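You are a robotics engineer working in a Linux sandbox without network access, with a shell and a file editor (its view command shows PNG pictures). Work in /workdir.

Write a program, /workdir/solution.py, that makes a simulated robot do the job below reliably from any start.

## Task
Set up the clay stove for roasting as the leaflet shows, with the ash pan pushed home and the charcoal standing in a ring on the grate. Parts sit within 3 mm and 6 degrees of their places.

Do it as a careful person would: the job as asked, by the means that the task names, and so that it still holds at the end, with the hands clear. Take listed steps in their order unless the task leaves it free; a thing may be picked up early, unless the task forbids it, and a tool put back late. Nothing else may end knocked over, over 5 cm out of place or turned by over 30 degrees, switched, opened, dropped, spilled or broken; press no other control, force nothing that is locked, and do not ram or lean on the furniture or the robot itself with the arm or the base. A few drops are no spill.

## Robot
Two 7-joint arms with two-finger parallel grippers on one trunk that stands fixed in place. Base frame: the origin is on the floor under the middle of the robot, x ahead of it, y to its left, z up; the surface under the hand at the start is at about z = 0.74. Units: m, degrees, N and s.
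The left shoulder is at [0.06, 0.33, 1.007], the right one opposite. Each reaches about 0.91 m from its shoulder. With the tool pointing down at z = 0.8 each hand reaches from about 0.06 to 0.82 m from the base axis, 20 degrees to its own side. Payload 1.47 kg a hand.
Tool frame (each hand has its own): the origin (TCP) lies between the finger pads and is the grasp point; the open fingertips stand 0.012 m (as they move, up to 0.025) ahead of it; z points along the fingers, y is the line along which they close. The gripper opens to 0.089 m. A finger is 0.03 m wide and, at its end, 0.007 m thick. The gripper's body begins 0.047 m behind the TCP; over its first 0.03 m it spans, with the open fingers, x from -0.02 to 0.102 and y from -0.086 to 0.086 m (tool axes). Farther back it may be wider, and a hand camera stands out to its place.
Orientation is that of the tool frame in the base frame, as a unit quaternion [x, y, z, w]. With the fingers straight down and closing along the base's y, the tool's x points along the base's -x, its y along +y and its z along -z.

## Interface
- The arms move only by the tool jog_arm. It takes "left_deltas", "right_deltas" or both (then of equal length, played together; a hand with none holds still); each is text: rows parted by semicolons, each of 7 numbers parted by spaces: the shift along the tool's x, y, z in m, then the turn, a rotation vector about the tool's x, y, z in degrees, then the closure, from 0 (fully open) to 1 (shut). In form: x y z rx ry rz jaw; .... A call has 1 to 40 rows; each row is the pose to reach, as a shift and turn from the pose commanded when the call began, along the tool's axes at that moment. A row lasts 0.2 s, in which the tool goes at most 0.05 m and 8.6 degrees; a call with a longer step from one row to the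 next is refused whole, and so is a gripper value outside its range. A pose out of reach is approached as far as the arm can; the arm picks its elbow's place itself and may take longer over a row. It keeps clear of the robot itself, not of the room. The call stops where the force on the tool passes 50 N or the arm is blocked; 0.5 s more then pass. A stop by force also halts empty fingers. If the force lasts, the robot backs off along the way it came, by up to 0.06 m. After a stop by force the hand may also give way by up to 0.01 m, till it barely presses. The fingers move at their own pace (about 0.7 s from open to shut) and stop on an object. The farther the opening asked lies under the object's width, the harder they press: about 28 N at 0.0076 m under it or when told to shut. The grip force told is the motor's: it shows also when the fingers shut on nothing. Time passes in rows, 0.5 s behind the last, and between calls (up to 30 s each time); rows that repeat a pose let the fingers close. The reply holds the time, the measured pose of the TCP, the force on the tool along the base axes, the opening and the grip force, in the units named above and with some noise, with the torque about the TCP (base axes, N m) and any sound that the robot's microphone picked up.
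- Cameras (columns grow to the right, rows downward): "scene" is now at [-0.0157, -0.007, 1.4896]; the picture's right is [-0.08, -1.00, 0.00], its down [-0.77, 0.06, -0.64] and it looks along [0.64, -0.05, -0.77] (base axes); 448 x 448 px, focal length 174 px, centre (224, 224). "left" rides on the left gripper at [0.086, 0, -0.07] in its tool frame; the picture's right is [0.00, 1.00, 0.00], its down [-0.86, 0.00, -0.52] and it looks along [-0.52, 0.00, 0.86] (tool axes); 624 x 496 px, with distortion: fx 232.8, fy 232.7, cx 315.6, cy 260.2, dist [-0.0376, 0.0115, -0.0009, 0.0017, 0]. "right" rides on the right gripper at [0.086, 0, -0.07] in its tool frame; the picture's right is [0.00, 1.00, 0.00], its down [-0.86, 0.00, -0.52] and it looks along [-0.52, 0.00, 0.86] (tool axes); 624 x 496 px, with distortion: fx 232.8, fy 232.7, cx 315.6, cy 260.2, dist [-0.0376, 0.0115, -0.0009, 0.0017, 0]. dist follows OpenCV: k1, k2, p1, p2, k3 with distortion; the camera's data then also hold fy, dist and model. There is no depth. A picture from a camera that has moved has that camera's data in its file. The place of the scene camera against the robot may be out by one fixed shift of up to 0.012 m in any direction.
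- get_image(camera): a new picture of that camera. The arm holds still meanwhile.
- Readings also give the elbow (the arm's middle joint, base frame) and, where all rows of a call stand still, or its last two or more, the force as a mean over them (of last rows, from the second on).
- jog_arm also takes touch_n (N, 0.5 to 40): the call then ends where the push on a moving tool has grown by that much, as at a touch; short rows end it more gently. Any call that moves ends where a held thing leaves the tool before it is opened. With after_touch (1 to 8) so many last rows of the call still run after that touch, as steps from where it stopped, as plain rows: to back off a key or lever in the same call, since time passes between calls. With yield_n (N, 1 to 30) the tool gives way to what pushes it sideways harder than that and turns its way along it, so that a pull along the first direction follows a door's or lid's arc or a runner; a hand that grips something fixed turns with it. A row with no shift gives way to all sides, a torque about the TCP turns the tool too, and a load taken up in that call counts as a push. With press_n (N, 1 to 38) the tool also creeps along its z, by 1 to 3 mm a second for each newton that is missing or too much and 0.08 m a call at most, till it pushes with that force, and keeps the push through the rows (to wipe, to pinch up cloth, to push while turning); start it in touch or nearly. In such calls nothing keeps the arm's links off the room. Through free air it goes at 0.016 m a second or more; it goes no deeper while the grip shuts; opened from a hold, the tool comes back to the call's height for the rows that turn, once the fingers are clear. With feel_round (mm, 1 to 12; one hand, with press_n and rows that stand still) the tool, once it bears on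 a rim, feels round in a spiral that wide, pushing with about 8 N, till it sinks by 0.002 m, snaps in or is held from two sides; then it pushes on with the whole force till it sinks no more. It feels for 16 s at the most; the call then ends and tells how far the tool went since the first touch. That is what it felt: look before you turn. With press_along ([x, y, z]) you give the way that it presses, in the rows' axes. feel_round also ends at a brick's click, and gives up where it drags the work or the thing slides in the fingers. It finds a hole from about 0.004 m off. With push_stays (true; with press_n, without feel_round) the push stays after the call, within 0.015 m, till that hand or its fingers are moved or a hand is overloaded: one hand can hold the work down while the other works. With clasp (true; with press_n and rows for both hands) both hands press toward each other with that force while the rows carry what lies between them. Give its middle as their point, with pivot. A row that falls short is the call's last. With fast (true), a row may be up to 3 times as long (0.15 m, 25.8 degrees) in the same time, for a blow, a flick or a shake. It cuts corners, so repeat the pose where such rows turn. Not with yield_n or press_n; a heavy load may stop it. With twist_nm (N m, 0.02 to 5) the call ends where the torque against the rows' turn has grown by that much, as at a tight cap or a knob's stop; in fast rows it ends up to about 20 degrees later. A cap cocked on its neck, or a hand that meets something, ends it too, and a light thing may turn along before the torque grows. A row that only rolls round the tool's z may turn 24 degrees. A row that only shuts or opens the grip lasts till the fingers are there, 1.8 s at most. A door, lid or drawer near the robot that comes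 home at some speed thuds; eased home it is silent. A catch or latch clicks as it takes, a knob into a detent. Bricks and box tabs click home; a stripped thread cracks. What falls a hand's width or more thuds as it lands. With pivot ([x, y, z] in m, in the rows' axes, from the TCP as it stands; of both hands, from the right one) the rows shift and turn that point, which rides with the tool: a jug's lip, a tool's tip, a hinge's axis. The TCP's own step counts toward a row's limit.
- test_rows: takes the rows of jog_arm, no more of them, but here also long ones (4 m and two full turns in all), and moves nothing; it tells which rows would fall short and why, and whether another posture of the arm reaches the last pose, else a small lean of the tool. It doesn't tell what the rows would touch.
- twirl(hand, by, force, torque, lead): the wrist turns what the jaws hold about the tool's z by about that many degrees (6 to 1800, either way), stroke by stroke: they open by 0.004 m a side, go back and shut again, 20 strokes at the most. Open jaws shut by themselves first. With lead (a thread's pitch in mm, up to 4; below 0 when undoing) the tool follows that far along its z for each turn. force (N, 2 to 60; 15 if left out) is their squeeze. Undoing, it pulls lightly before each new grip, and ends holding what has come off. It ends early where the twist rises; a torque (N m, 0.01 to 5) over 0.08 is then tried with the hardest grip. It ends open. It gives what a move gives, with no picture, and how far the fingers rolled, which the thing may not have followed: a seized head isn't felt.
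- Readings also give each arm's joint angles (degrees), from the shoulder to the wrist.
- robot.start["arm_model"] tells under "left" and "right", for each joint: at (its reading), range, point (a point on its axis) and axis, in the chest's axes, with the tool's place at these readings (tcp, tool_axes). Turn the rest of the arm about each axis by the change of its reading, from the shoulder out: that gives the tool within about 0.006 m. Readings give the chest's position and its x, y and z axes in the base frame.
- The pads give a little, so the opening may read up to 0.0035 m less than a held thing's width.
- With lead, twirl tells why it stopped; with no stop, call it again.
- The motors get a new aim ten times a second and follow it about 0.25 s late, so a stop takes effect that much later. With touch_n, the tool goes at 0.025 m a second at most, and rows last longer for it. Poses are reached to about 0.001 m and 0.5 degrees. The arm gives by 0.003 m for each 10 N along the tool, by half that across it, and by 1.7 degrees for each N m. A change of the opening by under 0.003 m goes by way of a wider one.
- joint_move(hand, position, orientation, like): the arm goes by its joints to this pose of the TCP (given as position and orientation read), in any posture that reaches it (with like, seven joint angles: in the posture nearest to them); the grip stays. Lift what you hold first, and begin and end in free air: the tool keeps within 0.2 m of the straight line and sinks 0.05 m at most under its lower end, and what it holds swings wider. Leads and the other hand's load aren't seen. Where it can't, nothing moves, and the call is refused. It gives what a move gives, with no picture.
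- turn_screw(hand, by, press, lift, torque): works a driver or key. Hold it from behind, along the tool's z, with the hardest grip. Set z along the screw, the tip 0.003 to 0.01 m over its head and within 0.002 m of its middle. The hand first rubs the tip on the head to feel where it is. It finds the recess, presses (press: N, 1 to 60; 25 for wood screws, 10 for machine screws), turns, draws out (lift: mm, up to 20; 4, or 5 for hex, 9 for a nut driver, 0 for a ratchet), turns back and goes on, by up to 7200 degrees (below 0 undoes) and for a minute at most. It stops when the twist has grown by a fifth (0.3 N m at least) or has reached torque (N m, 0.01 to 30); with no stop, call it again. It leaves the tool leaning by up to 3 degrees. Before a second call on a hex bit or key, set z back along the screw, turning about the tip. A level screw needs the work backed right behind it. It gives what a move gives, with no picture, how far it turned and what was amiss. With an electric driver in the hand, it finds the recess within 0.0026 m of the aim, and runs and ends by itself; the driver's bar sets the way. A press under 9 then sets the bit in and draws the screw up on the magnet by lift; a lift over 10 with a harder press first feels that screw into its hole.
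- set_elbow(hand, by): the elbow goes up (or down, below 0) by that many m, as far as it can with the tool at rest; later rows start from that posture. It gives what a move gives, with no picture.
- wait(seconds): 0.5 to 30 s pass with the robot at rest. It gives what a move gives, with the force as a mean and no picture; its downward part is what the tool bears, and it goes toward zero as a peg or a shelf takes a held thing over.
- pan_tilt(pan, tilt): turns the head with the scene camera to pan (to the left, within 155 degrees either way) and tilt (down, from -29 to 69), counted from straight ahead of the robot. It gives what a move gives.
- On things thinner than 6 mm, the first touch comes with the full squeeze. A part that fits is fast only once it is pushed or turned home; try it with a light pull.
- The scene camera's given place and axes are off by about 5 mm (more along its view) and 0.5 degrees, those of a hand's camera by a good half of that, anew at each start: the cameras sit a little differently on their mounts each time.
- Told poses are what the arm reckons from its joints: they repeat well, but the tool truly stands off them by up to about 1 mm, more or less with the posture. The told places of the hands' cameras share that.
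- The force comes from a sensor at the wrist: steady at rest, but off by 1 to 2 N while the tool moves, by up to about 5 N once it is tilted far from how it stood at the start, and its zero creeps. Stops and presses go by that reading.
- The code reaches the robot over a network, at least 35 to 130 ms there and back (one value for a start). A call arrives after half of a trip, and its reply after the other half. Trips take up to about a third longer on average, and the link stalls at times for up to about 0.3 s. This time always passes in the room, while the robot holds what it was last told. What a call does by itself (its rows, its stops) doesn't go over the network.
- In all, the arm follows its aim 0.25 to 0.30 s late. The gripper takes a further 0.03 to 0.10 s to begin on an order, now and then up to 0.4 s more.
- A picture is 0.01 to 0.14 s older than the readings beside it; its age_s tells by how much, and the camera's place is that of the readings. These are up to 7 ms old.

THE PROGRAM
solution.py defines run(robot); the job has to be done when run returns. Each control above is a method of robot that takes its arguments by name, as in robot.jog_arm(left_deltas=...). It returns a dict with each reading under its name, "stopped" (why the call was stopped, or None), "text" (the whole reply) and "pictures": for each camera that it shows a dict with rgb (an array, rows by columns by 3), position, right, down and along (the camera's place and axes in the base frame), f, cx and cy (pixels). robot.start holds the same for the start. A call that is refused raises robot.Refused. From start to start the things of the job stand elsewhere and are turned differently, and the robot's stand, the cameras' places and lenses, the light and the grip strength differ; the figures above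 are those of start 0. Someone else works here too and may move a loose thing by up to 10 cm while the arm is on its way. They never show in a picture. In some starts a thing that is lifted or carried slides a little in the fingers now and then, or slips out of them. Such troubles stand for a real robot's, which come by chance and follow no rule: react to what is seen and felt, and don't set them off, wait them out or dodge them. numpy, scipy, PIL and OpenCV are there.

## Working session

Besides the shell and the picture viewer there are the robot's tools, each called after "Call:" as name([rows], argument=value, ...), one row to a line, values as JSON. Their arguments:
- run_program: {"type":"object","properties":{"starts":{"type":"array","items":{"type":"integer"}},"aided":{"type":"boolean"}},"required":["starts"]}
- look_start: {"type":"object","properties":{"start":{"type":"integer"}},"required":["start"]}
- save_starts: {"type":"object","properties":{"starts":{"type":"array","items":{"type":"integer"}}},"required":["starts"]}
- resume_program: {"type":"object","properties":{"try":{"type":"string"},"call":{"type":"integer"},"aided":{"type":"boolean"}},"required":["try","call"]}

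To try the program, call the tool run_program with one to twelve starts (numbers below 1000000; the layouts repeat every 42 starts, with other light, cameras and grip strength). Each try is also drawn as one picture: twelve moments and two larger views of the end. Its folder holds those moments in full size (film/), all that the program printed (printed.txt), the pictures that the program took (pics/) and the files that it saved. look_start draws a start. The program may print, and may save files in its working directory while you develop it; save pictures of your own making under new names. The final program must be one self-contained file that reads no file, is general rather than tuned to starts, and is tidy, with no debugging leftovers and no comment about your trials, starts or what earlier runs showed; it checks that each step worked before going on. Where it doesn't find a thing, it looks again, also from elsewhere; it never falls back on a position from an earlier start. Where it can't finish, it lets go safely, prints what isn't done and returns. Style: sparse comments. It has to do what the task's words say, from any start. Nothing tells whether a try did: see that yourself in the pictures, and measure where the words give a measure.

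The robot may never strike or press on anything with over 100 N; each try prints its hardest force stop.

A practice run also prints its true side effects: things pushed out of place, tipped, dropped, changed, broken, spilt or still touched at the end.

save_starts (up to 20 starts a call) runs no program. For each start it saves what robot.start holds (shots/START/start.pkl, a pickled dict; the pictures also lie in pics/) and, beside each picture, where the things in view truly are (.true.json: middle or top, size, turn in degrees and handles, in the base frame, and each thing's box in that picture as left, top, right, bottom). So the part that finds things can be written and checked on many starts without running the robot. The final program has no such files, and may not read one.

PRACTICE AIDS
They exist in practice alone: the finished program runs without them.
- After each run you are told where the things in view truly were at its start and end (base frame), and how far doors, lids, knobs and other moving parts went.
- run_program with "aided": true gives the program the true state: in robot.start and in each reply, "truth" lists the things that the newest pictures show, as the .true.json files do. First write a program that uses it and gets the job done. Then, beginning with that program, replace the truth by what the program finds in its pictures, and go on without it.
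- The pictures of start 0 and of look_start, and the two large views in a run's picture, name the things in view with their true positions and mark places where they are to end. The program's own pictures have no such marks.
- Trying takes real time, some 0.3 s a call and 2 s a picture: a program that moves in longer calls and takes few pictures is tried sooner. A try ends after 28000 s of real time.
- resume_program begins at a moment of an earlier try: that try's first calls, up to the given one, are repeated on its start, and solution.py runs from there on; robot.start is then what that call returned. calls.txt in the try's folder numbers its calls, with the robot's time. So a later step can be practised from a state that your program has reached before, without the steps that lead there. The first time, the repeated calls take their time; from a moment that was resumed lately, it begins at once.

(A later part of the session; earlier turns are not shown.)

```bash
cd /workdir && cat src/s5_plan.py
```

```text
# ---------------------------------------------------------------- planning

@dataclass(frozen=True, eq=False)
class Seat:
    """Where a part belongs, in the stove's frame, whose -y points out of the ash door."""
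    kind: Kind
    pose: np.ndarray


@dataclass(frozen=True, eq=False)
class Grip:
    """A pose of the tool in a thing's frame, and the thing's width there."""
    pose: np.ndarray
    width: float
    cost: float


@dataclass(frozen=True, eq=False)
class Attitude:
    """A way for a thing to rest, with the grips that shift it like this and those that tip it into a better one."""
    pose: np.ndarray
    shifting: list
    tipping: list = ()
    better: 'Attitude' = None


Hold = namedtuple('Hold', 'cost arm grip')
Move = namedtuple('Move', 'cost arm grip thing goal seat')

SEATS = ([Seat(PAN, upright((0, -0.049, 0.014))), Seat(GRATE, upright((0, 0, 0.075)))] +
         [Seat(BRIQUETTE, upright(0.041 * heading(angle) + 0.088 * UP, angle)) for angle in range(0, 360, 60)] +
         [Seat(REST, upright((*pin, 0.150))) for pin in PINS] + [Seat(GRILL, upright((0, 0, 0.174)))])
PAN_NOSE = np.array([0, 0.089, 0])
PAN_ENTRY = frame((0, -0.148, 0.003))
PAN_LIFT = frame((0, 0, 0.003))
PITCHES = (0, 15, -15, 30, -30, 42, -42, 52, -52)
SPARE = 0.016
PLAY = 0.007
FOREARM_SHELL = np.vstack([at_height(polygon(0.08, 12), -0.03), at_height(polygon(0.05, 8), -0.068), -0.08 * UP])
ROOM = np.array([[0.5, 0, 0.5, 0, 3, 0, TABLE], [0, -0.33, 0, 0.33, 0.035, 0, 2]] + [[0.06, y, 0.06, y, 0.07, 0, 2] for y in (-0.33, 0.33)])


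def pinches(centre, low, width, yaws, pitches=PITCHES, ahead=0.0085, cost=0.0):
    """Grips on the upright line through centre, with the lowest corner of the fingers at low."""
    grips = []
    for yaw, pitch in itertools.product(yaws, pitches):
        z = low + ahead * math.cos(math.radians(pitch)) + 0.015 * abs(math.sin(math.radians(pitch)))
        pose = tool_pose((*centre[:2], z), yaw, pitch) @ frame((0, 0, ahead - fingertip(width)))
        grips.append(Grip(pose, width, cost + (pitch / 25) ** 2))
    return grips


PUSHING = pinches(HANDLE.mean(0), 0.005, 0.018, [90], [28, 38], cost=-1.2)
GRIPS = {
    STOVE: [grip for angle in range(0, 360, 30) if angle % 120 != 90
            for grip in pinches(0.088 * heading(angle), 0.130, 0.024, (angle + 90, angle - 90), PITCHES[:5])],
    PAN: (PUSHING + pinches(HANDLE.mean(0), 0.005, 0.018, (90, -90), cost=0.5) + pinches((0, 0.02), 0.005, 0.055, (90, -90)) +
          pinches((0, 0.0875), 0.008, 0.003, (0, 180), PITCHES[:5], cost=3)),
    GRATE: pinches((0, 0), 0.017, 0.018, range(0, 360, 20)),
    BRIQUETTE: pinches((0, 0), 0.0365, 0.031, range(30, 360, 60)),
    REST: pinches((0, 0), 0.008, 0.024, range(0, 360, 20)),
    GRILL: pinches((0, 0), 0.008, 0.008, (0, 180))}
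TIPPING = {BRIQUETTE: pinches((0, 0), 0.028, 0.035, (0, 180), (35, -35, 45, -45, 55, -55), ahead=0.001, cost=-2),
           REST: pinches((0, 0), 0.003, 0.024, (0, 180), (45, -45), ahead=-0.0025, cost=-2)}


def resting(pose, grips):
    """Grips on a thing that rests in this pose, in its own frame."""
    return [replace(grip, pose=inverse(pose) @ grip.pose) for grip in grips]


def across(kind, pose):
    grips = []
    for solid in Thing(kind, pose).solids():
        centre, size = solid.mean(0), np.ptp(solid, axis=0).round(3)
        for width, yaws in ((size[0], (90, -90)), (size[1], () if kind is PAN else (0, 180))):
            grips += pinches(centre, centre[2] - 0.007, width, yaws, cost=10 * width)
    return resting(pose, grips)


def by_the_handle(pose):
    """Slanting grips, with which the pan can also hang nose down."""
    handle = carried(pose, PAN.solids[1])
    centre, width = handle.mean(0), np.ptp(handle[:, 0]).round(3)
    return resting(pose, [grip for way in (1, -1) for depth in (0.008, 0.004) for grip in pinches(
        centre, centre[2] - depth, width, [90 * way], way * np.array([38, 45, 52]), ahead=0.005, cost=-250 * depth)])


@lru_cache(maxsize=None)
def attitudes(kind):
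    standing, side, end = Attitude(np.eye(4), GRIPS[kind]), halfway(kind), end_over_end(kind)
    if kind is PAN:
        nose = Attitude(side, [], by_the_handle(PAN_ON_TABLE[0]), standing)
        return [standing, nose] + [Attitude(pose, across(kind, pose), by_the_handle(pose), nose) for pose in PAN_ON_TABLE[1:]]
    if kind not in TIPPING:
        return [standing]
    lying = Attitude(side, across(kind, side), TIPPING[kind], standing)
    return [standing, lying, Attitude(end, across(kind, end), resting(end, TIPPING[kind]), lying)]


def attitude_of(thing):
    return max(attitudes(thing.kind), key=lambda attitude: attitude.pose[2, :3] @ thing.pose[2, :3])


def aspects(thing):
    """The poses that look the same as a thing's own but are tipped in another direction."""
    turns = [np.eye(4)]
    if thing.kind is BRIQUETTE:
        turns.append(end_over_end(BRIQUETTE))
    elif thing.kind is REST and tilt_of(thing.pose) > 130:
        turns = [upright((0, 0, 0), turn) for turn in range(0, 360, 30)]
    return [Thing(thing.kind, thing.pose @ turn) for turn in turns]


@lru_cache(maxsize=None)
def hand_points(width):
    points = []
    for index, (front, back) in enumerate(hand_parts(width)):
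        pitch = 0.008 if index < 6 else 0.02
        sides = (front[1] - front[0], front[3] - front[0], back[0] - front[0])
        for u, v, w in itertools.product(*(np.linspace(0, 1, 2 + int(np.linalg.norm(side) / pitch)) for side in sides)):
            if {u, v, w} & {0, 1}:
                corners = front + w * (back - front)
                points.append(corners[0] + u * (corners[1] - corners[0]) + v * (corners[3] - corners[0]))
    return np.array(points)


def arm_points(arm, pose, opening):
    """Points on the hand, and on the lower half of the wrist and forearm."""
    posture = arm.posture(pose)
    spine = posture.wrist - np.arange(0, 0.1, 0.04)[:, None] * posture.forearm
    return np.vstack([carried(pose, hand_points(round(opening, 3))), (spine[:, None] + FOREARM_SHELL).reshape(-1, 3)])


def beside(places, bulks):
    """How far each place, given as a complex number, lies beside each bulk."""
    offset = places[:, None] - bulks[:, :2] @ (1, 1j)
    along = (bulks[:, 2:4] - bulks[:, :2]) @ (1, 1j)
    share = np.clip((offset * np.conj(along)).real / (np.abs(along) ** 2 + 1e-12), 0, 1)
    return np.abs(np.abs(offset - share * along) - bulks[:, 5]) - bulks[:, 4]


def gaps(points, bulks):
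    """For each bulk, how far the points stay beside it or, counting double, above it."""
    places = points[:, :2] @ (1, 1j)
    middle = places.mean(keepdims=True)
    result = np.maximum(beside(middle, bulks)[0] - np.abs(places - middle).max(), 2 * (points[:, 2].min() - bulks[:, 6]))
    near = result < 0.05
    result[near] = np.maximum(beside(places, bulks[near]), 2 * (points[:, 2:] - bulks[near, 6])).min(0)
    return result


def strain(arm, pose):
    """A cost for poses near the arm's limits, infinite beyond them."""
    posture = arm.posture(pose, 0.642)
    if posture is None or posture.stretch < 0.23 or abs(posture.joints[6]) > 165:
        return math.inf
    return ((max(0, posture.stretch - 0.57) / 0.05) ** 2 + max(0, 0.26 - posture.stretch) / 0.04 +
            max(0, abs(posture.joints[6]) - 120) / 30 + max(0, posture.joints[0] - 40) / 20)


def hover_over(kind, pose, seat):
    """How high a part is held over its place: clear of the stove, if it goes there or hangs low."""
    if kind is PAN and pose[2, 1] < -0.7:
        return 0.2
    return HOVER if seat is None or kind is PAN else max(0.04, TABLE + 0.178 - pose[2, 3])


def opening_for(grip, thing):
    """Room to spare for taking a thing, except for one that stands in the stove."""
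    return grip.width + (PLAY if thing.kind is BRIQUETTE and thing.place[2] > TABLE + 0.07 else SPARE)


class Scene:
    """The obstacles to a hand that moves one thing."""

    def __init__(self, things):
        self.bulks = np.vstack([ROOM] + [thing.bulks() for thing in things])
        self.known = {}

    def visit(self, arm, grip, thing, taking, seat=None):
        """The cost of taking the thing from its pose, or of leaving it there; infinite if that is not possible."""
        pose = thing.pose @ grip.pose
        key = (arm.name, taking, grip.width, (np.round(pose, 4) + 0.0).tobytes())
            self.known[key] = self.reckon(arm, grip, thing, pose, taking, seat)

    def reckon(self, arm, grip, thing, pose, taking, seat):
        cost = strain(arm, pose)
        opening = opening_for(grip, thing) if taking else grip.width + PLAY
        stations = cost < math.inf and arm.way_up(pose, hover_over(thing.kind, thing.pose, seat))
        if not stations or strain(arm, stations[-1]) == math.inf:
            return math.inf
        gap = gaps(arm_points(arm, pose, opening), self.bulks).min()
        for station in stations:
            if gap > 0.002 and apart(station[:3, 3], pose[:3, 3]) > 0:
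                points = arm_points(arm, station, opening)
                if thing.kind is not STOVE:
                    points = np.vstack([points, thing.solids()[0] + station[:3, 3] - pose[:3, 3]])
                gap = min(gap, gaps(points, self.bulks).min() - 0.002)
        return cost + max(0, 0.012 - gap) / 0.006 if gap > 0.002 else math.inf


def channel(arm, grip, stove_pose):
    """The cost of pushing the pan in with this grip, and the points that hand and pan sweep meanwhile."""
    home = stove_pose @ SEATS[0].pose
    pans = [blend(home @ PAN_ENTRY, home @ PAN_LIFT, share) for share in np.linspace(0, 1, 6)]
    cost = max(strain(arm, pan @ grip.pose) for pan in pans)
    way_down = cost < math.inf and arm.way_up(pans[-1] @ grip.pose, HOVER) and arm.way_up(pans[0] @ grip.pose, HOVER)
    if not way_down or np.ptp([arm.posture(pan @ grip.pose).joints[6] for pan in pans]) > 90:
        return math.inf, None
    noses = [carried(station @ inverse(grip.pose), PAN_NOSE) for station in way_down]
    if any(nose[2] < TABLE + 0.22 and apart(nose, stove_pose[:3, 3]) < 0.105 for nose in noses):
        return math.inf, None
    points = [np.vstack([arm_points(arm, pan @ grip.pose, grip.width + PLAY), *Thing(PAN, pan).solids()]) for pan in pans]
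    return cost, np.vstack(points)


class World:
    """What stands where, and what to move next."""

    def __init__(self, arms):
        self.arms = arms
        self.stove, self.fixtures, self.loose, self.seated = None, [], [], set()
        self.failures, self.mishaps, self.wedged = Counter(), [], []

    def vacant(self):
        return [seat for seat in SEATS if seat not in self.seated]

    def sitting(self, seat):
        return Thing(seat.kind, self.stove.pose @ seat.pose)

    def things(self, *without):
        things = [self.stove, *self.fixtures, *self.loose, *(self.sitting(seat) for seat in SEATS if seat in self.seated)]
        return [thing for thing in things if thing not in without]

    def listed(self, thing):
        return min(self.loose, key=lambda other: apart(other.middle(), thing.middle()))

    def foot_first(self, thing):
        """A fallen briquette, taken to lie with its foot towards the place that it fell from."""
        if thing.kind is not BRIQUETTE or not thing.lying:
            return thing
        return min(aspects(thing), key=lambda look: min((apart(look.place, place) for place in self.mishaps), default=0))

    def floor(self, place):
        return floor_at(place, [thing for thing in self.fixtures if thing.kind is TRAY])

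    def bare_pins(self):
        return [seat.pose[:2, 3] for seat in self.vacant() if seat.kind is REST]

    def in_door(self, thing):
        return thing.kind is PAN and apart(carried(thing.pose, PAN_NOSE), self.stove.place) < 0.08

    def seat_under(self, thing):
        """The vacant seat that a part has only just missed, if there is one."""
        return next((seat for seat in self.vacant() if seat.kind is thing.kind and not thing.lying and
                     np.linalg.norm(self.sitting(seat).place - thing.place) < 0.012), None)

    def leans(self, thing):
        """Whether a thing lies, or stands partly on something else."""
        if thing.lying or thing.kind not in TIPPING or thing.place[2] > TRAY_RIM:
            return thing.lying
        bulks = np.vstack([other.bulks() for other in self.things(thing, self.stove) if other.kind not in TIPPING])
        bulks = bulks[(bulks[:, 6] > TRAY_FLOOR + 0.002) & (bulks[:, 6] < TRAY_RIM + 0.01)]
        return len(bulks) > 0 and beside(thing.place[None, :2] @ (1, 1j), bulks).min() < thing.kind.bulks[0][6] - 0.003

    def holds(self, thing, grips, ignoring=()):
        scene = Scene(self.things(thing, *ignoring, self.stove if self.in_door(thing) else None))
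        holds = [Hold(grip.cost + self.failures[arm, grip] + scene.visit(arm, grip, thing, True), arm, grip)
                 for arm in self.arms for grip in grips]
        return sorted((hold for hold in holds if hold.cost < math.inf), key=lambda hold: hold.cost)

    def finishes(self, scene, arm, grip, kind):
        """The ways to seat a thing that is held like this, as cost, goal and seat."""
        if kind is PAN:
            cost, points = channel(arm, grip, self.stove.pose) if grip in PUSHING else (math.inf, None)
            others = [thing for thing in self.things(self.stove) if thing.kind is not PAN]
            if cost < math.inf and gaps(points, Scene(others).bulks).min() > 0.003:
                yield cost, self.sitting(SEATS[0]).pose, SEATS[0]
            return
        for seat in self.vacant():
            for turn in np.arange(0, 360, kind.period) if seat.kind is kind else ():
                goal = self.sitting(seat).pose @ upright((0, 0, 0), turn)
                cost = scene.visit(arm, grip, Thing(kind, goal), False, seat)
                if cost < math.inf:
                    yield cost, goal, seat

    def direct(self, thing, limit):
        """The best move of a thing straight to a seat that costs less than limit."""
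        scene, best = Scene(self.things(thing)), None
        for cost, arm, grip in self.holds(thing, GRIPS[thing.kind]) if not self.leans(thing) else ():
            if cost >= limit:
                break
            for extra, goal, seat in self.finishes(scene, arm, grip, thing.kind):
                if cost + extra < limit:
                    limit, best = cost + extra, Move(cost + extra, arm, grip, thing, goal, seat)
        return best

    def adjust(self, thing, seat):
        """The move that shifts a part onto the seat it has missed, with the fingers halfway between both places."""
        pose = self.sitting(seat).pose
        goal = upright(pose[:3, 3], thing.yaw - wrap(thing.yaw - yaw_of(pose), thing.kind.period))
        shift = (inverse(thing.pose) @ goal)[:3, 3] / 2
        for cost, arm, grip in self.holds(Thing(thing.kind, goal), GRIPS[thing.kind], [thing]):
            closing = grip.pose[:3, 1]
            shift += closing * (np.clip(shift @ closing, -0.0018, 0.0018) - shift @ closing)
            return Move(cost, arm, replace(grip, pose=shifted(grip.pose, shift)), thing, goal, seat)
        return None

    def spots(self, thing, attitude, keep_clear):
        """Free poses among the things on the table with their costs, the roomiest and nearest first."""
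        sides = [other.place[1] for other in self.things(thing)]
        places = np.array(list(itertools.product(np.arange(0.28, 0.71, 0.025), np.arange(min(sides), max(sides), 0.025))))
        bulks = np.vstack([other.bulks() for other in self.things(thing)] + keep_clear)
        bulks = bulks[bulks[:, 6] > TRAY_FLOOR + 0.002]
        bulks[:, 4] += np.clip((bulks[:, 6] - TRAY_RIM) * 0.3, 0, 0.04)
        shape = Thing(thing.kind, attitude.pose).bulks()
        track = np.vstack([np.linspace(row[:2], row[2:4], 5) for row in shape]) @ (1, 1j)
        spots = []
        for yaw in range(0, 360, 30):
            if yaw == 0 or track.any():
                points = places @ (1, 1j) + track[:, None] * np.exp(1j * math.radians(yaw))
                rooms = np.min([beside(row, bulks).min(1) - radius for row, radius in zip(points, np.repeat(shape[:, 4], 5))], 0)
            costs = (np.maximum(0, 0.05 - rooms) / 0.02 + np.maximum(0, 0.37 - places[:, 0]) / 0.06 +
                     np.linalg.norm(places - thing.place[:2], axis=1) / 0.4)
            spots += [(cost, *place, yaw) for cost, place in zip(costs[rooms > 0.012], places[rooms > 0.012])]
        return sorted(spots)

    def relay(self, thing, keep_clear=None):
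        """The best move to a free place: one from which a seat can be reached, or one out of keep_clear."""
        attitude = attitude_of(thing)
        return (attitude.better and self.transfer(thing, aspects(thing), attitude.tipping, attitude.better, keep_clear) or
                self.transfer(thing, [thing], attitude.shifting, attitude, keep_clear))

    def transfer(self, thing, looks, grips, attitude, keep_clear):
        """The best of these grips on any look of a thing, and the best place to leave it in this attitude."""
        kind, scene = thing.kind, Scene(self.things(thing))
        starts = [(look, hold._replace(cost=hold.cost + 3 * (look.pose[:3, 2] @ thing.pose[:3, 2] < 0)))
                  for look in looks for hold in self.holds(look, grips, [thing])]
        starts = sorted(starts, key=lambda start: start[1].cost)
        starts = [start for arm in self.arms for start in [start for start in starts if start[1].arm is arm][:3]]
        onward = attitude.tipping or [grip for grip in GRIPS[kind] if kind is PAN or grip.cost < 0.5]
        finishers = [Hold(grip.cost, arm, grip) for arm in self.arms for grip in onward]
        if starts and keep_clear is None and not attitude.better:
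            finishers = [Hold(cost + self.failures[arm, grip] + min(way[0] for way in ways), arm, grip) for cost, arm, grip in finishers
                         for ways in [list(self.finishes(scene, arm, grip, kind))] if ways]
        finishers = sorted(finishers, key=lambda hold: hold.cost)
        best, limit = None, math.inf
        least = min((hold.cost for _, hold in starts), default=math.inf) + min((hold.cost for hold in finishers), default=math.inf)
        for place_cost, x, y, yaw in self.spots(thing, attitude, keep_clear or []) if least < math.inf else ():
            if least + place_cost > limit - 1:
                break
            there = Thing(kind, upright((x, y, self.floor((x, y))), yaw) @ attitude.pose)
            cost, start, hold = min(((hold.cost + scene.visit(hold.arm, hold.grip, there, False), start, hold) for start, hold in starts),
                                    key=lambda option: option[0])
            for finish, arm, grip in finishers:
                if place_cost + cost + finish >= limit - 0.3:
                    break
                total = place_cost + cost + finish + scene.visit(arm, grip, there, True)
                if total < limit:
                    limit, best = total, Move(total, hold.arm, hold.grip, start, there.pose, None)
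        return best

    def unblock(self, thing):
        """A move that takes a small neighbour out of the way of a grip."""
        small = [other for other in self.loose if other.kind in TIPPING and other is not thing]
        grips = attitude_of(thing).shifting or attitude_of(thing).tipping
        for _, arm, grip in self.holds(thing, grips, small)[:5]:
            points = arm_points(arm, thing.pose @ grip.pose, opening_for(grip, thing))
            for other in small:
                if gaps(points, other.bulks()).min() < 0.006:
                    if move := self.relay(other, [np.array([[*thing.place[:2], *points.mean(0)[:2], 0.12, 0, TRAY_RIM]])]):
                        return move
        return None

    def elbow_room(self, thing):
        """For some good grips on a thing, where hand and wrist are lower than the stove's top."""
        others = [other for other in self.loose if other.kind in TIPPING] + [self.stove]
        clouds = [arm_points(arm, thing.pose @ grip.pose, opening_for(grip, thing))
                  for _, arm, grip in self.holds(thing, GRIPS[thing.kind], others)[:30]]
        return [points[points[:, 2] < TABLE + 0.17, :2] @ (1, 1j) for points in clouds]

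    def stove_choices(self):
        """Poses for the stove, by the trouble of dragging it there and of fetching things to it."""
        stove, choices = self.stove, []
        for place in [stove.place[:2]] + list(itertools.product(np.arange(0.38, 0.68, 0.015), np.arange(-0.3, 0.45, 0.015))):
            way = apart(place, stove.place)
            for turn in range(-180, 180, 10):
                stays = way == 0 and turn == 0
                serving = [arm for arm in self.arms if apart(arm.shoulder, place) < (0.622 if stays else 0.605)]
                if serving and way < 0.35:
                    relays = sum(all(apart(arm.shoulder, thing.place) > 0.76 for arm in serving) for thing in self.loose)
                    choices.append((0.03 * relays + (0 if stays else 0.06 + way + 0.0007 * abs(turn)), tuple(place), turn, stays))
        return sorted(choices)

    def stove_goal(self, stuck):
        """Where the stove should stand, the things that are in the way of that, and the room to keep clear."""
        stove, best, limit = self.stove, None, math.inf
        others = self.things(stove)
        bulks = [ROOM[1:]] + [thing.bulks() for thing in others]
        owners = np.repeat(np.array([None] + others), [len(rows) for rows in bulks])
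        bulks = np.vstack(bulks)
        low = bulks[:, 6] < TRAY_RIM + 0.002
        dragged, rooms = {}, {thing: self.elbow_room(thing) for thing in self.loose}
        for cost, place, turn, stays in self.stove_choices():
            if cost >= limit:
                break
            if place not in dragged:
                track = np.linspace(stove.place[:2], place, 12)
                distances = beside(track @ (1, 1j), bulks)
                dragged[place] = set(owners[distances.min(0) < np.minimum(distances[0] - 0.002, np.where(low, 0.088, 0.12))])
                needed = 0.105 if place == tuple(stove.place[:2]) else 0.12
                dragged[place] |= {thing for thing, clouds in rooms.items()
                                   if clouds and all(np.abs(cloud - complex(*place)).min() < needed for cloud in clouds)}
            if cost + 0.04 * len(dragged[place]) >= limit or not dragged[place] <= set(self.loose) - stuck:
                continue
            pose = upright((*place, TABLE), stove.yaw + turn)
            for arm, grip in itertools.product(self.arms, PUSHING):
                effort, points = channel(arm, grip, pose)
                if effort > (2.5 - max(0, self.failures[arm, grip] - 0.7) if stays else 1.5):
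                    continue
                margin = 0.004 if stays else np.where(low, 0.004, 0.018)
                blockers = dragged[place] | {thing for thing in owners[gaps(points, bulks) < margin] if not thing or thing.kind is not PAN}
                total = cost + 0.02 * (effort + grip.cost) + sum(0.04 if thing and thing.kind in TIPPING else 0.1 for thing in blockers)
                if total < limit and blockers <= set(self.loose) - stuck:
                    limit, best = total, (None if stays else pose, blockers, pose)
        return best

    def drag(self, goal):
        """The best grip for sliding the stove to goal, or at least a part of the way."""
        stove = self.stove
        scene, holds = Scene(self.things(stove)), self.holds(stove, GRIPS[STOVE])
        for share in (1, 0.7, 0.45, 0.25):
            moves = []
            end = blend(stove.pose, goal, share)
            for cost, arm, grip in holds:
                poses = [blend(stove.pose, end, part) @ grip.pose for part in np.linspace(0, 1.1, 12)]
                effort = max(strain(arm, pose) for pose in poses)
                if effort < math.inf and np.abs(np.diff([arm.posture(pose).joints[6] for pose in poses])).max() < 60:
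                    gap = min(gaps(arm_points(arm, pose, 0.03), scene.bulks).min() for pose in poses[::2])
                    if gap > 0.01:
                        moves.append(Move(cost + effort + scene.visit(arm, grip, Thing(STOVE, end), True), arm, grip, stove, end, None))
            best = min(moves, key=lambda move: move.cost, default=None)
            if best and best.cost < math.inf:
                return best
        return None

    def make_room(self):
        """The next move towards a stove that both the hands and the pan can get at, or None if it stands well."""
        stuck = set()
        while choice := self.stove_goal(stuck):
            goal, blockers, pose = choice
            door = carried(pose, np.array([[0, 0, 0], [0, -0.42, 0]]))
            keep_clear = [np.array([[*door[0, :2], *door[1, :2], 0.055, 0, 0.77], [*pose[:2, 3], *self.stove.place[:2], 0.11, 0, 0.89]])]
            for thing in blockers:
                if move := self.relay(thing, keep_clear):
                    return move
            if not blockers:
                return None if goal is None else self.drag(goal)
            stuck |= blockers
        return None

    def next_move(self):
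        kind = self.vacant()[0].kind
        things = [thing for thing in self.loose if thing.kind is kind and sum(apart(thing.place, place) < 0.015 for place in self.wedged) < 2]
        things.sort(key=lambda thing: apart(thing.place, self.stove.place))
        if any(map(self.in_door, things)):
            return self.direct(things[0], math.inf)
        for thing in things:
            if kind is PAN and thing.lying and (move := self.relay(thing) or self.relay(thing, []) or self.unblock(thing)):
                return move
        if kind is PAN and (move := self.make_room()):
            return move
        for thing in things:
            if (seat := self.seat_under(thing)) and (move := self.adjust(thing, seat)):
                return move
        for thing in things:
            if move := self.direct(thing, 4):
                return move
        for thing in things:
            relay = self.relay(thing)
            if move := self.direct(thing, relay.cost + 1.5 if relay else math.inf) or relay:
                return move
        return next(filter(None, map(self.unblock, things)), None)
```

```bash
cd /workdir && cat src/s0_head.py src/s1_arm.py
```

```text
"""Sets up the clay stove: ash pan, grate, ring of charcoal, pot rests and grill."""
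import itertools
import math
from collections import Counter, namedtuple
from collections.abc import Callable
from dataclasses import dataclass, replace
from functools import cached_property, lru_cache

import cv2
import numpy as np
from scipy import ndimage
from scipy.spatial.transform import Rotation

TABLE = 0.740
TRAY_FLOOR = 0.745
TRAY_RIM = 0.754
TRAVEL = 1.025
HOVER = 0.05
FULL_WIDTH = 0.0887
UP = np.array([0.0, 0.0, 1.0])


class Trouble(Exception):
    """A step did not work out; the job looks again and goes on from what it finds."""


# ---------------------------------------------------------------- geometry

def heading(angle):
    return np.array([math.cos(math.radians(angle)), math.sin(math.radians(angle)), 0.0])


def bearing(vector):
    return math.degrees(math.atan2(vector[1], vector[0]))


def wrap(angle, period=360.0):
    return (angle + period / 2) % period - period / 2


def apart(a, b):
    return math.hypot(a[0] - b[0], a[1] - b[1])


def unit(vector):
    return vector / (math.sqrt(vector @ vector) + 1e-12)


def cross(a, b):
    return np.array([a[1] * b[2] - a[2] * b[1], a[2] * b[0] - a[0] * b[2], a[0] * b[1] - a[1] * b[0]])


def spin(axis, angle):
    x, y, z = axis
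    c, s = math.cos(angle), math.sin(angle)
    t = 1 - c
    return np.array([[t * x * x + c, t * x * y - s * z, t * x * z + s * y],
                     [t * x * y + s * z, t * y * y + c, t * y * z - s * x],
                     [t * x * z - s * y, t * y * z + s * x, t * z * z + c]])


def frame(position=(0, 0, 0), axes=np.eye(3)):
    pose = np.eye(4)
    pose[:3, :3], pose[:3, 3] = axes, position
    return pose


def upright(position, yaw=0.0):
    return frame(position, spin(UP, math.radians(yaw)))


def tool_pose(position, yaw, pitch=0.0):
    """Fingers down with the camera behind them as seen along yaw; pitch swings them forward."""
    axes = spin(UP, math.radians(yaw)) @ spin((0, -1, 0), math.radians(pitch))
    return frame(position, axes @ np.diag([-1.0, 1.0, -1.0]))


def twist(values):
    angle = math.sqrt(values[3] ** 2 + values[4] ** 2 + values[5] ** 2)
    return frame(values[:3], spin(np.asarray(values[3:]) / angle, angle) if angle else np.eye(3))


def inverse(pose):
    return frame(-pose[:3, :3].T @ pose[:3, 3], pose[:3, :3].T)


def shifted(pose, by):
    return frame(pose[:3, 3] + by, pose[:3, :3])


def nudged(pose, values):
    """The pose after a twist along the base's axes, about its own origin."""
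    return frame(pose[:3, 3] + values[:3], twist(values)[:3, :3] @ pose[:3, :3])


def carried(pose, points):
    return points @ pose[:3, :3].T + pose[:3, 3]


def blend(start, end, share):
    turn = Rotation.from_matrix(start[:3, :3].T @ end[:3, :3]).as_rotvec()
    return shifted(start @ twist(np.r_[0, 0, 0, share * turn]), share * (end[:3, 3] - start[:3, 3]))


def between(start, end, pace):
    """Poses from start to end, at most pace and 7 degrees apart."""
    turn = Rotation.from_matrix(start[:3, :3].T @ end[:3, :3]).magnitude()
    count = max(1, math.ceil(np.linalg.norm(end[:3, 3] - start[:3, 3]) / pace), math.ceil(math.degrees(turn) / 7))
    return [blend(start, end, step / count) for step in range(1, count + 1)]


def yaw_of(pose):
    return bearing(pose[:3, 0])


def tilt_of(pose):
    return math.degrees(math.acos(np.clip(pose[2, 2], -1, 1)))


def polygon(radius, sides, turn=0.0, centre=(0, 0)):
    angles = np.radians(turn) + 2 * np.pi * np.arange(sides) / sides
    return np.c_[np.cos(angles), np.sin(angles)] * radius + centre


def rectangle(x0, x1, y0, y1):
    return np.array([[x0, y0], [x1, y0], [x1, y1], [x0, y1]], float)


def at_height(outline, z):
    return np.c_[outline, np.full(len(outline), z)]


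def fingertip(width):
    return math.sqrt(0.055 ** 2 - (width / 2 - 0.009) ** 2) - 0.0299


@lru_cache(maxsize=None)
def hand_parts(width):
    """The gripper as pairs of rectangles in the tool frame, each pair bounding one convex part."""
    half, tip = width / 2, fingertip(width)
    finger = [((tip, 0.015, half, half + 0.007), (tip - 0.010, 0.015, half, half + 0.007)),
              ((tip - 0.009, 0.008, half, half + 0.014), (tip - 0.040, 0.008, half, half + 0.014)),
              ((tip - 0.010, 0.015, half, half + 0.008), (tip - 0.040, 0.015, half, half + 0.008)),
              ((tip - 0.038, 0.008, half + 0.004, half + 0.019), (tip - 0.062, 0.008, half + 0.004, half + 0.052)),
              ((tip - 0.040, 0.018, half + 0.004, half + 0.017), (-0.065, 0.018, 0.014, 0.03)),
              ((tip - 0.062, 0.008, 0.03, half + 0.053), (-0.095, 0.008, 0.03, 0.056))]
    parts = [[at_height(rectangle(-x, x, side * y0, side * y1), z) for z, x, y0, y1 in pair]
             for pair in finger for side in (1, -1)]
    body = [((-0.047, -0.02, 0.02, 0.05), (-0.062, -0.037, 0.037, 0.055)),
            ((-0.062, -0.037, 0.037, 0.055), (-0.135, -0.037, 0.037, 0.055)),
            ((-0.080, -0.058, -0.03, 0.018), (-0.135, -0.058, -0.03, 0.018)),
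            ((-0.135, -0.042, 0.042, 0.042), (-0.200, -0.042, 0.042, 0.042)),
            ((-0.063, 0.075, 0.095, 0.015), (-0.085, 0.055, 0.113, 0.015)),
            ((-0.085, 0.055, 0.113, 0.015), (-0.140, 0.037, 0.085, 0.015))]
    return parts + [[at_height(rectangle(x0, x1, -y, y), z) for z, x0, x1, y in pair] for pair in body]


# ---------------------------------------------------------------- arms

Posture = namedtuple('Posture', 'joints wrist forearm stretch')


class Arm:
    """One arm: what it can reach, its moves, and the pose it was last told to take."""

    UPPER, FORE, REACH, WRIST, OFFSET = 0.2977, 0.3512, 0.6485, 0.2468, 0.076

    def __init__(self, robot, name):
        self.robot, self.name = robot, name
        self.side = 1 if name == 'left' else -1
        self.shoulder = np.add(robot.start['chest position'], robot.start['arm_model'][name]['point'][0])
        self.note(robot.start)
        self.pose, self.opening, self.tare = self.measured, FULL_WIDTH, self.load
        self.mount, self.calibrated, self.seats = np.eye(4), False, []

    def note(self, reply):
        axes = Rotation.from_quat(reply[f'{self.name}_orientation']).as_matrix()
        self.measured = frame(reply[f'{self.name}_position'], axes)
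        self.width, self.joints = reply[f'{self.name}_width'], np.array(reply[f'{self.name}_joint angles'])
        self.load = -reply[f'{self.name}_wrist_force'][2]
        return reply['stopped']

    def posture(self, pose, reach=REACH):
        """Roughly the elbow-up posture that takes the tool to pose, or None if it is out of reach."""
        x, z = pose[:3, 0], pose[:3, 2]
        flange = pose[:3, 3] - self.WRIST * z - self.shoulder
        out = unit(flange - (flange @ z) * z)
        wrist = flange - self.OFFSET * out
        stretch = math.sqrt(wrist @ wrist)
        roll = math.degrees(math.atan2(cross(out, x) @ z, out @ x))
        if not 0.19 < stretch < reach or abs(roll) > 172:
            return None
        bend = math.acos((stretch ** 2 - self.UPPER ** 2 - self.FORE ** 2) / (2 * self.UPPER * self.FORE))
        rise = math.atan2(self.FORE * math.sin(bend), self.UPPER + self.FORE * math.cos(bend))
        lean = math.acos(wrist[2] / stretch) - rise - 0.177
        nod = math.acos(wrist @ z / stretch) - (bend - rise + 0.222)
        joints = np.r_[-self.side * bearing(wrist), np.degrees([lean, 0, bend + 0.4, 0, nod]), -self.side * roll]
        return Posture(joints, wrist + self.shoulder, z * math.cos(nod) + out * math.sin(nod), stretch)

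    def way_up(self, pose, hover, reach=0.644):
        """Stations from hover straight over pose to travelling height, drawn in where the reach demands."""
        inward = -heading(bearing(pose[:3, 3] - self.shoulder))
        climb = max(hover, TRAVEL - pose[2, 3])
        stations, back = [], 0.0
        for rise in np.linspace(hover, climb, 1 + math.ceil((climb - hover) / 0.06)):
            while not self.posture(shifted(pose, inward * back + UP * rise), 0.63 if stations else reach):
                back += 0.006
                if back > 0.12 or not stations:
                    return None
            stations.append(shifted(pose, inward * back + UP * rise))
        return stations

    def travel(self, pose):
        posture = self.posture(pose)
        if posture is None:
            raise Trouble(f'the {self.name} hand cannot reach there')
        if not self.by_joints(pose, posture):
            self.slide(*self.detour(pose, posture))
            self.by_joints(pose, posture)

    def by_joints(self, pose, posture):
        try:
            reply = self.robot.joint_move(hand=self.name, position=pose[:3, 3].tolist(), like=posture.joints.tolist(),
                                          orientation=Rotation.from_matrix(pose[:3, :3]).as_quat().tolist())
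        except self.robot.Refused:
            return False
        self.arrive(pose, self.note(reply))
        return True

    def detour(self, pose, posture):
        """Stations to pose at an easy reach, turning the way round that the wrist's roll allows."""
        change = posture.joints - self.joints
        needed = self.side * (change[6] - change[0])
        turn = math.radians(needed + wrap(bearing(pose[:3, 1]) - bearing(self.pose[:3, 1]) - needed))
        unturned, stations = frame(pose[:3, 3], spin(UP, -turn) @ pose[:3, :3]), []
        for share in np.arange(1, 6) / 6:
            station = nudged(blend(self.pose, unturned, share), np.r_[0, 0, 0, share * turn * UP])
            flange = station[:3, 3] - self.WRIST * station[:3, 2] - self.shoulder
            out = math.hypot(*flange[:2])
            stations.append(shifted(station, (np.clip(out, 0.42, 0.6) - out) * heading(bearing(flange))))
        return stations + [pose]

    def arrive(self, pose, stopped):
        if stopped or np.linalg.norm(self.measured[:3, 3] - pose[:3, 3]) > 0.012:
            self.pose = self.measured
            raise Trouble(f'a thing slipped out of the {self.name} hand' if stopped and 'left the tool' in stopped else
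                          f'the {self.name} arm stopped short')
        self.pose = pose

    def jog(self, poses, **options):
        """Plays poses as rows from the commanded one and tells why it stopped, if it did."""
        rows = []
        for pose in poses:
            step = inverse(self.pose) @ pose
            turn = Rotation.from_matrix(step[:3, :3]).as_rotvec(degrees=True)
            rows.append(' '.join(f'{value:.5f}' for value in (*step[:3, 3], *turn, 1 - self.opening / FULL_WIDTH)))
        try:
            return self.note(self.robot.jog_arm(**{f'{self.name}_deltas': '; '.join(rows)}, **options))
        except self.robot.Refused as refusal:
            raise Trouble(f'a move of the {self.name} arm was refused') from refusal

    def path(self, stations, pace):
        return [pose for start, end in zip([self.pose, *stations], stations) for pose in between(start, end, pace)]

    def slide(self, *stations):
        self.follow(self.path(stations, 0.035))

    def follow(self, poses):
        for first in range(0, len(poses), 40):
            rows = poses[first:first + 40]
            self.arrive(rows[-1], self.jog(rows))

    def probe(self, force, *stations):
        """A slow move through the stations that ends at a touch; tells whether there was one."""
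        stopped = self.jog(self.path(stations, 0.01), touch_n=force)
        if not stopped or "row's line" not in stopped:
            self.arrive(stations[-1], stopped)
            return False
        poses = [self.pose] + self.path(stations, 0.0003)
        self.pose = min(poses, key=lambda pose: np.linalg.norm(pose[:3, 3] - self.measured[:3, 3]))
        return True

    def feel_home(self):
        """Presses down and feels round until what the hand holds sinks into place."""
        self.jog([self.pose] * 3, press_n=8, feel_round=3, press_along=(-self.pose[2, :3]).tolist())
        self.pose = self.measured

    def rise(self, straight=HOVER):
        if self.pose[2, 3] < TRAVEL - 0.003:
            ways = (self.way_up(self.pose, hover, self.REACH) for hover in (straight, 0.002))
            self.slide(*next(filter(None, ways), [shifted(self.pose, 0.1 * UP)]))

    def descend(self, pose, hover, free):
        """Down to hover over pose: briskly while the tool is above the height free, then feeling its way."""
        stations = self.way_up(pose, hover, self.REACH)
        if not stations:
            raise Trouble(f'the {self.name} hand cannot reach there')
        self.travel(stations[-1])
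        brisk = [station for station in stations[-2::-1] if station[2, 3] > free]
        wary = stations[-2::-1][len(brisk):]
        if brisk:
            self.slide(*brisk)
        if wary and self.probe(5, *wary):
            raise Trouble('something is in the way')
        self.tare = self.load

    def heft(self):
        """The weight that a short lift takes up."""
        self.slide(shifted(self.pose, 0.006 * UP))
        return self.load - self.tare

    def grip(self, opening):
        if opening != self.opening:
            self.opening = opening
            self.jog([self.pose])

    def look(self, picture=None):
        picture = picture or self.robot.get_image(camera=self.name)['pictures'][self.name]
        told = camera_pose(picture)
        self.seats.append(inverse(self.measured) @ told)
        seat = np.median(self.seats, 0)
        seat = frame(seat[:3, 3], Rotation.from_matrix(seat[:3, :3]).as_matrix())
        return View(picture, told @ inverse(seat), self.width, self.mount)
```

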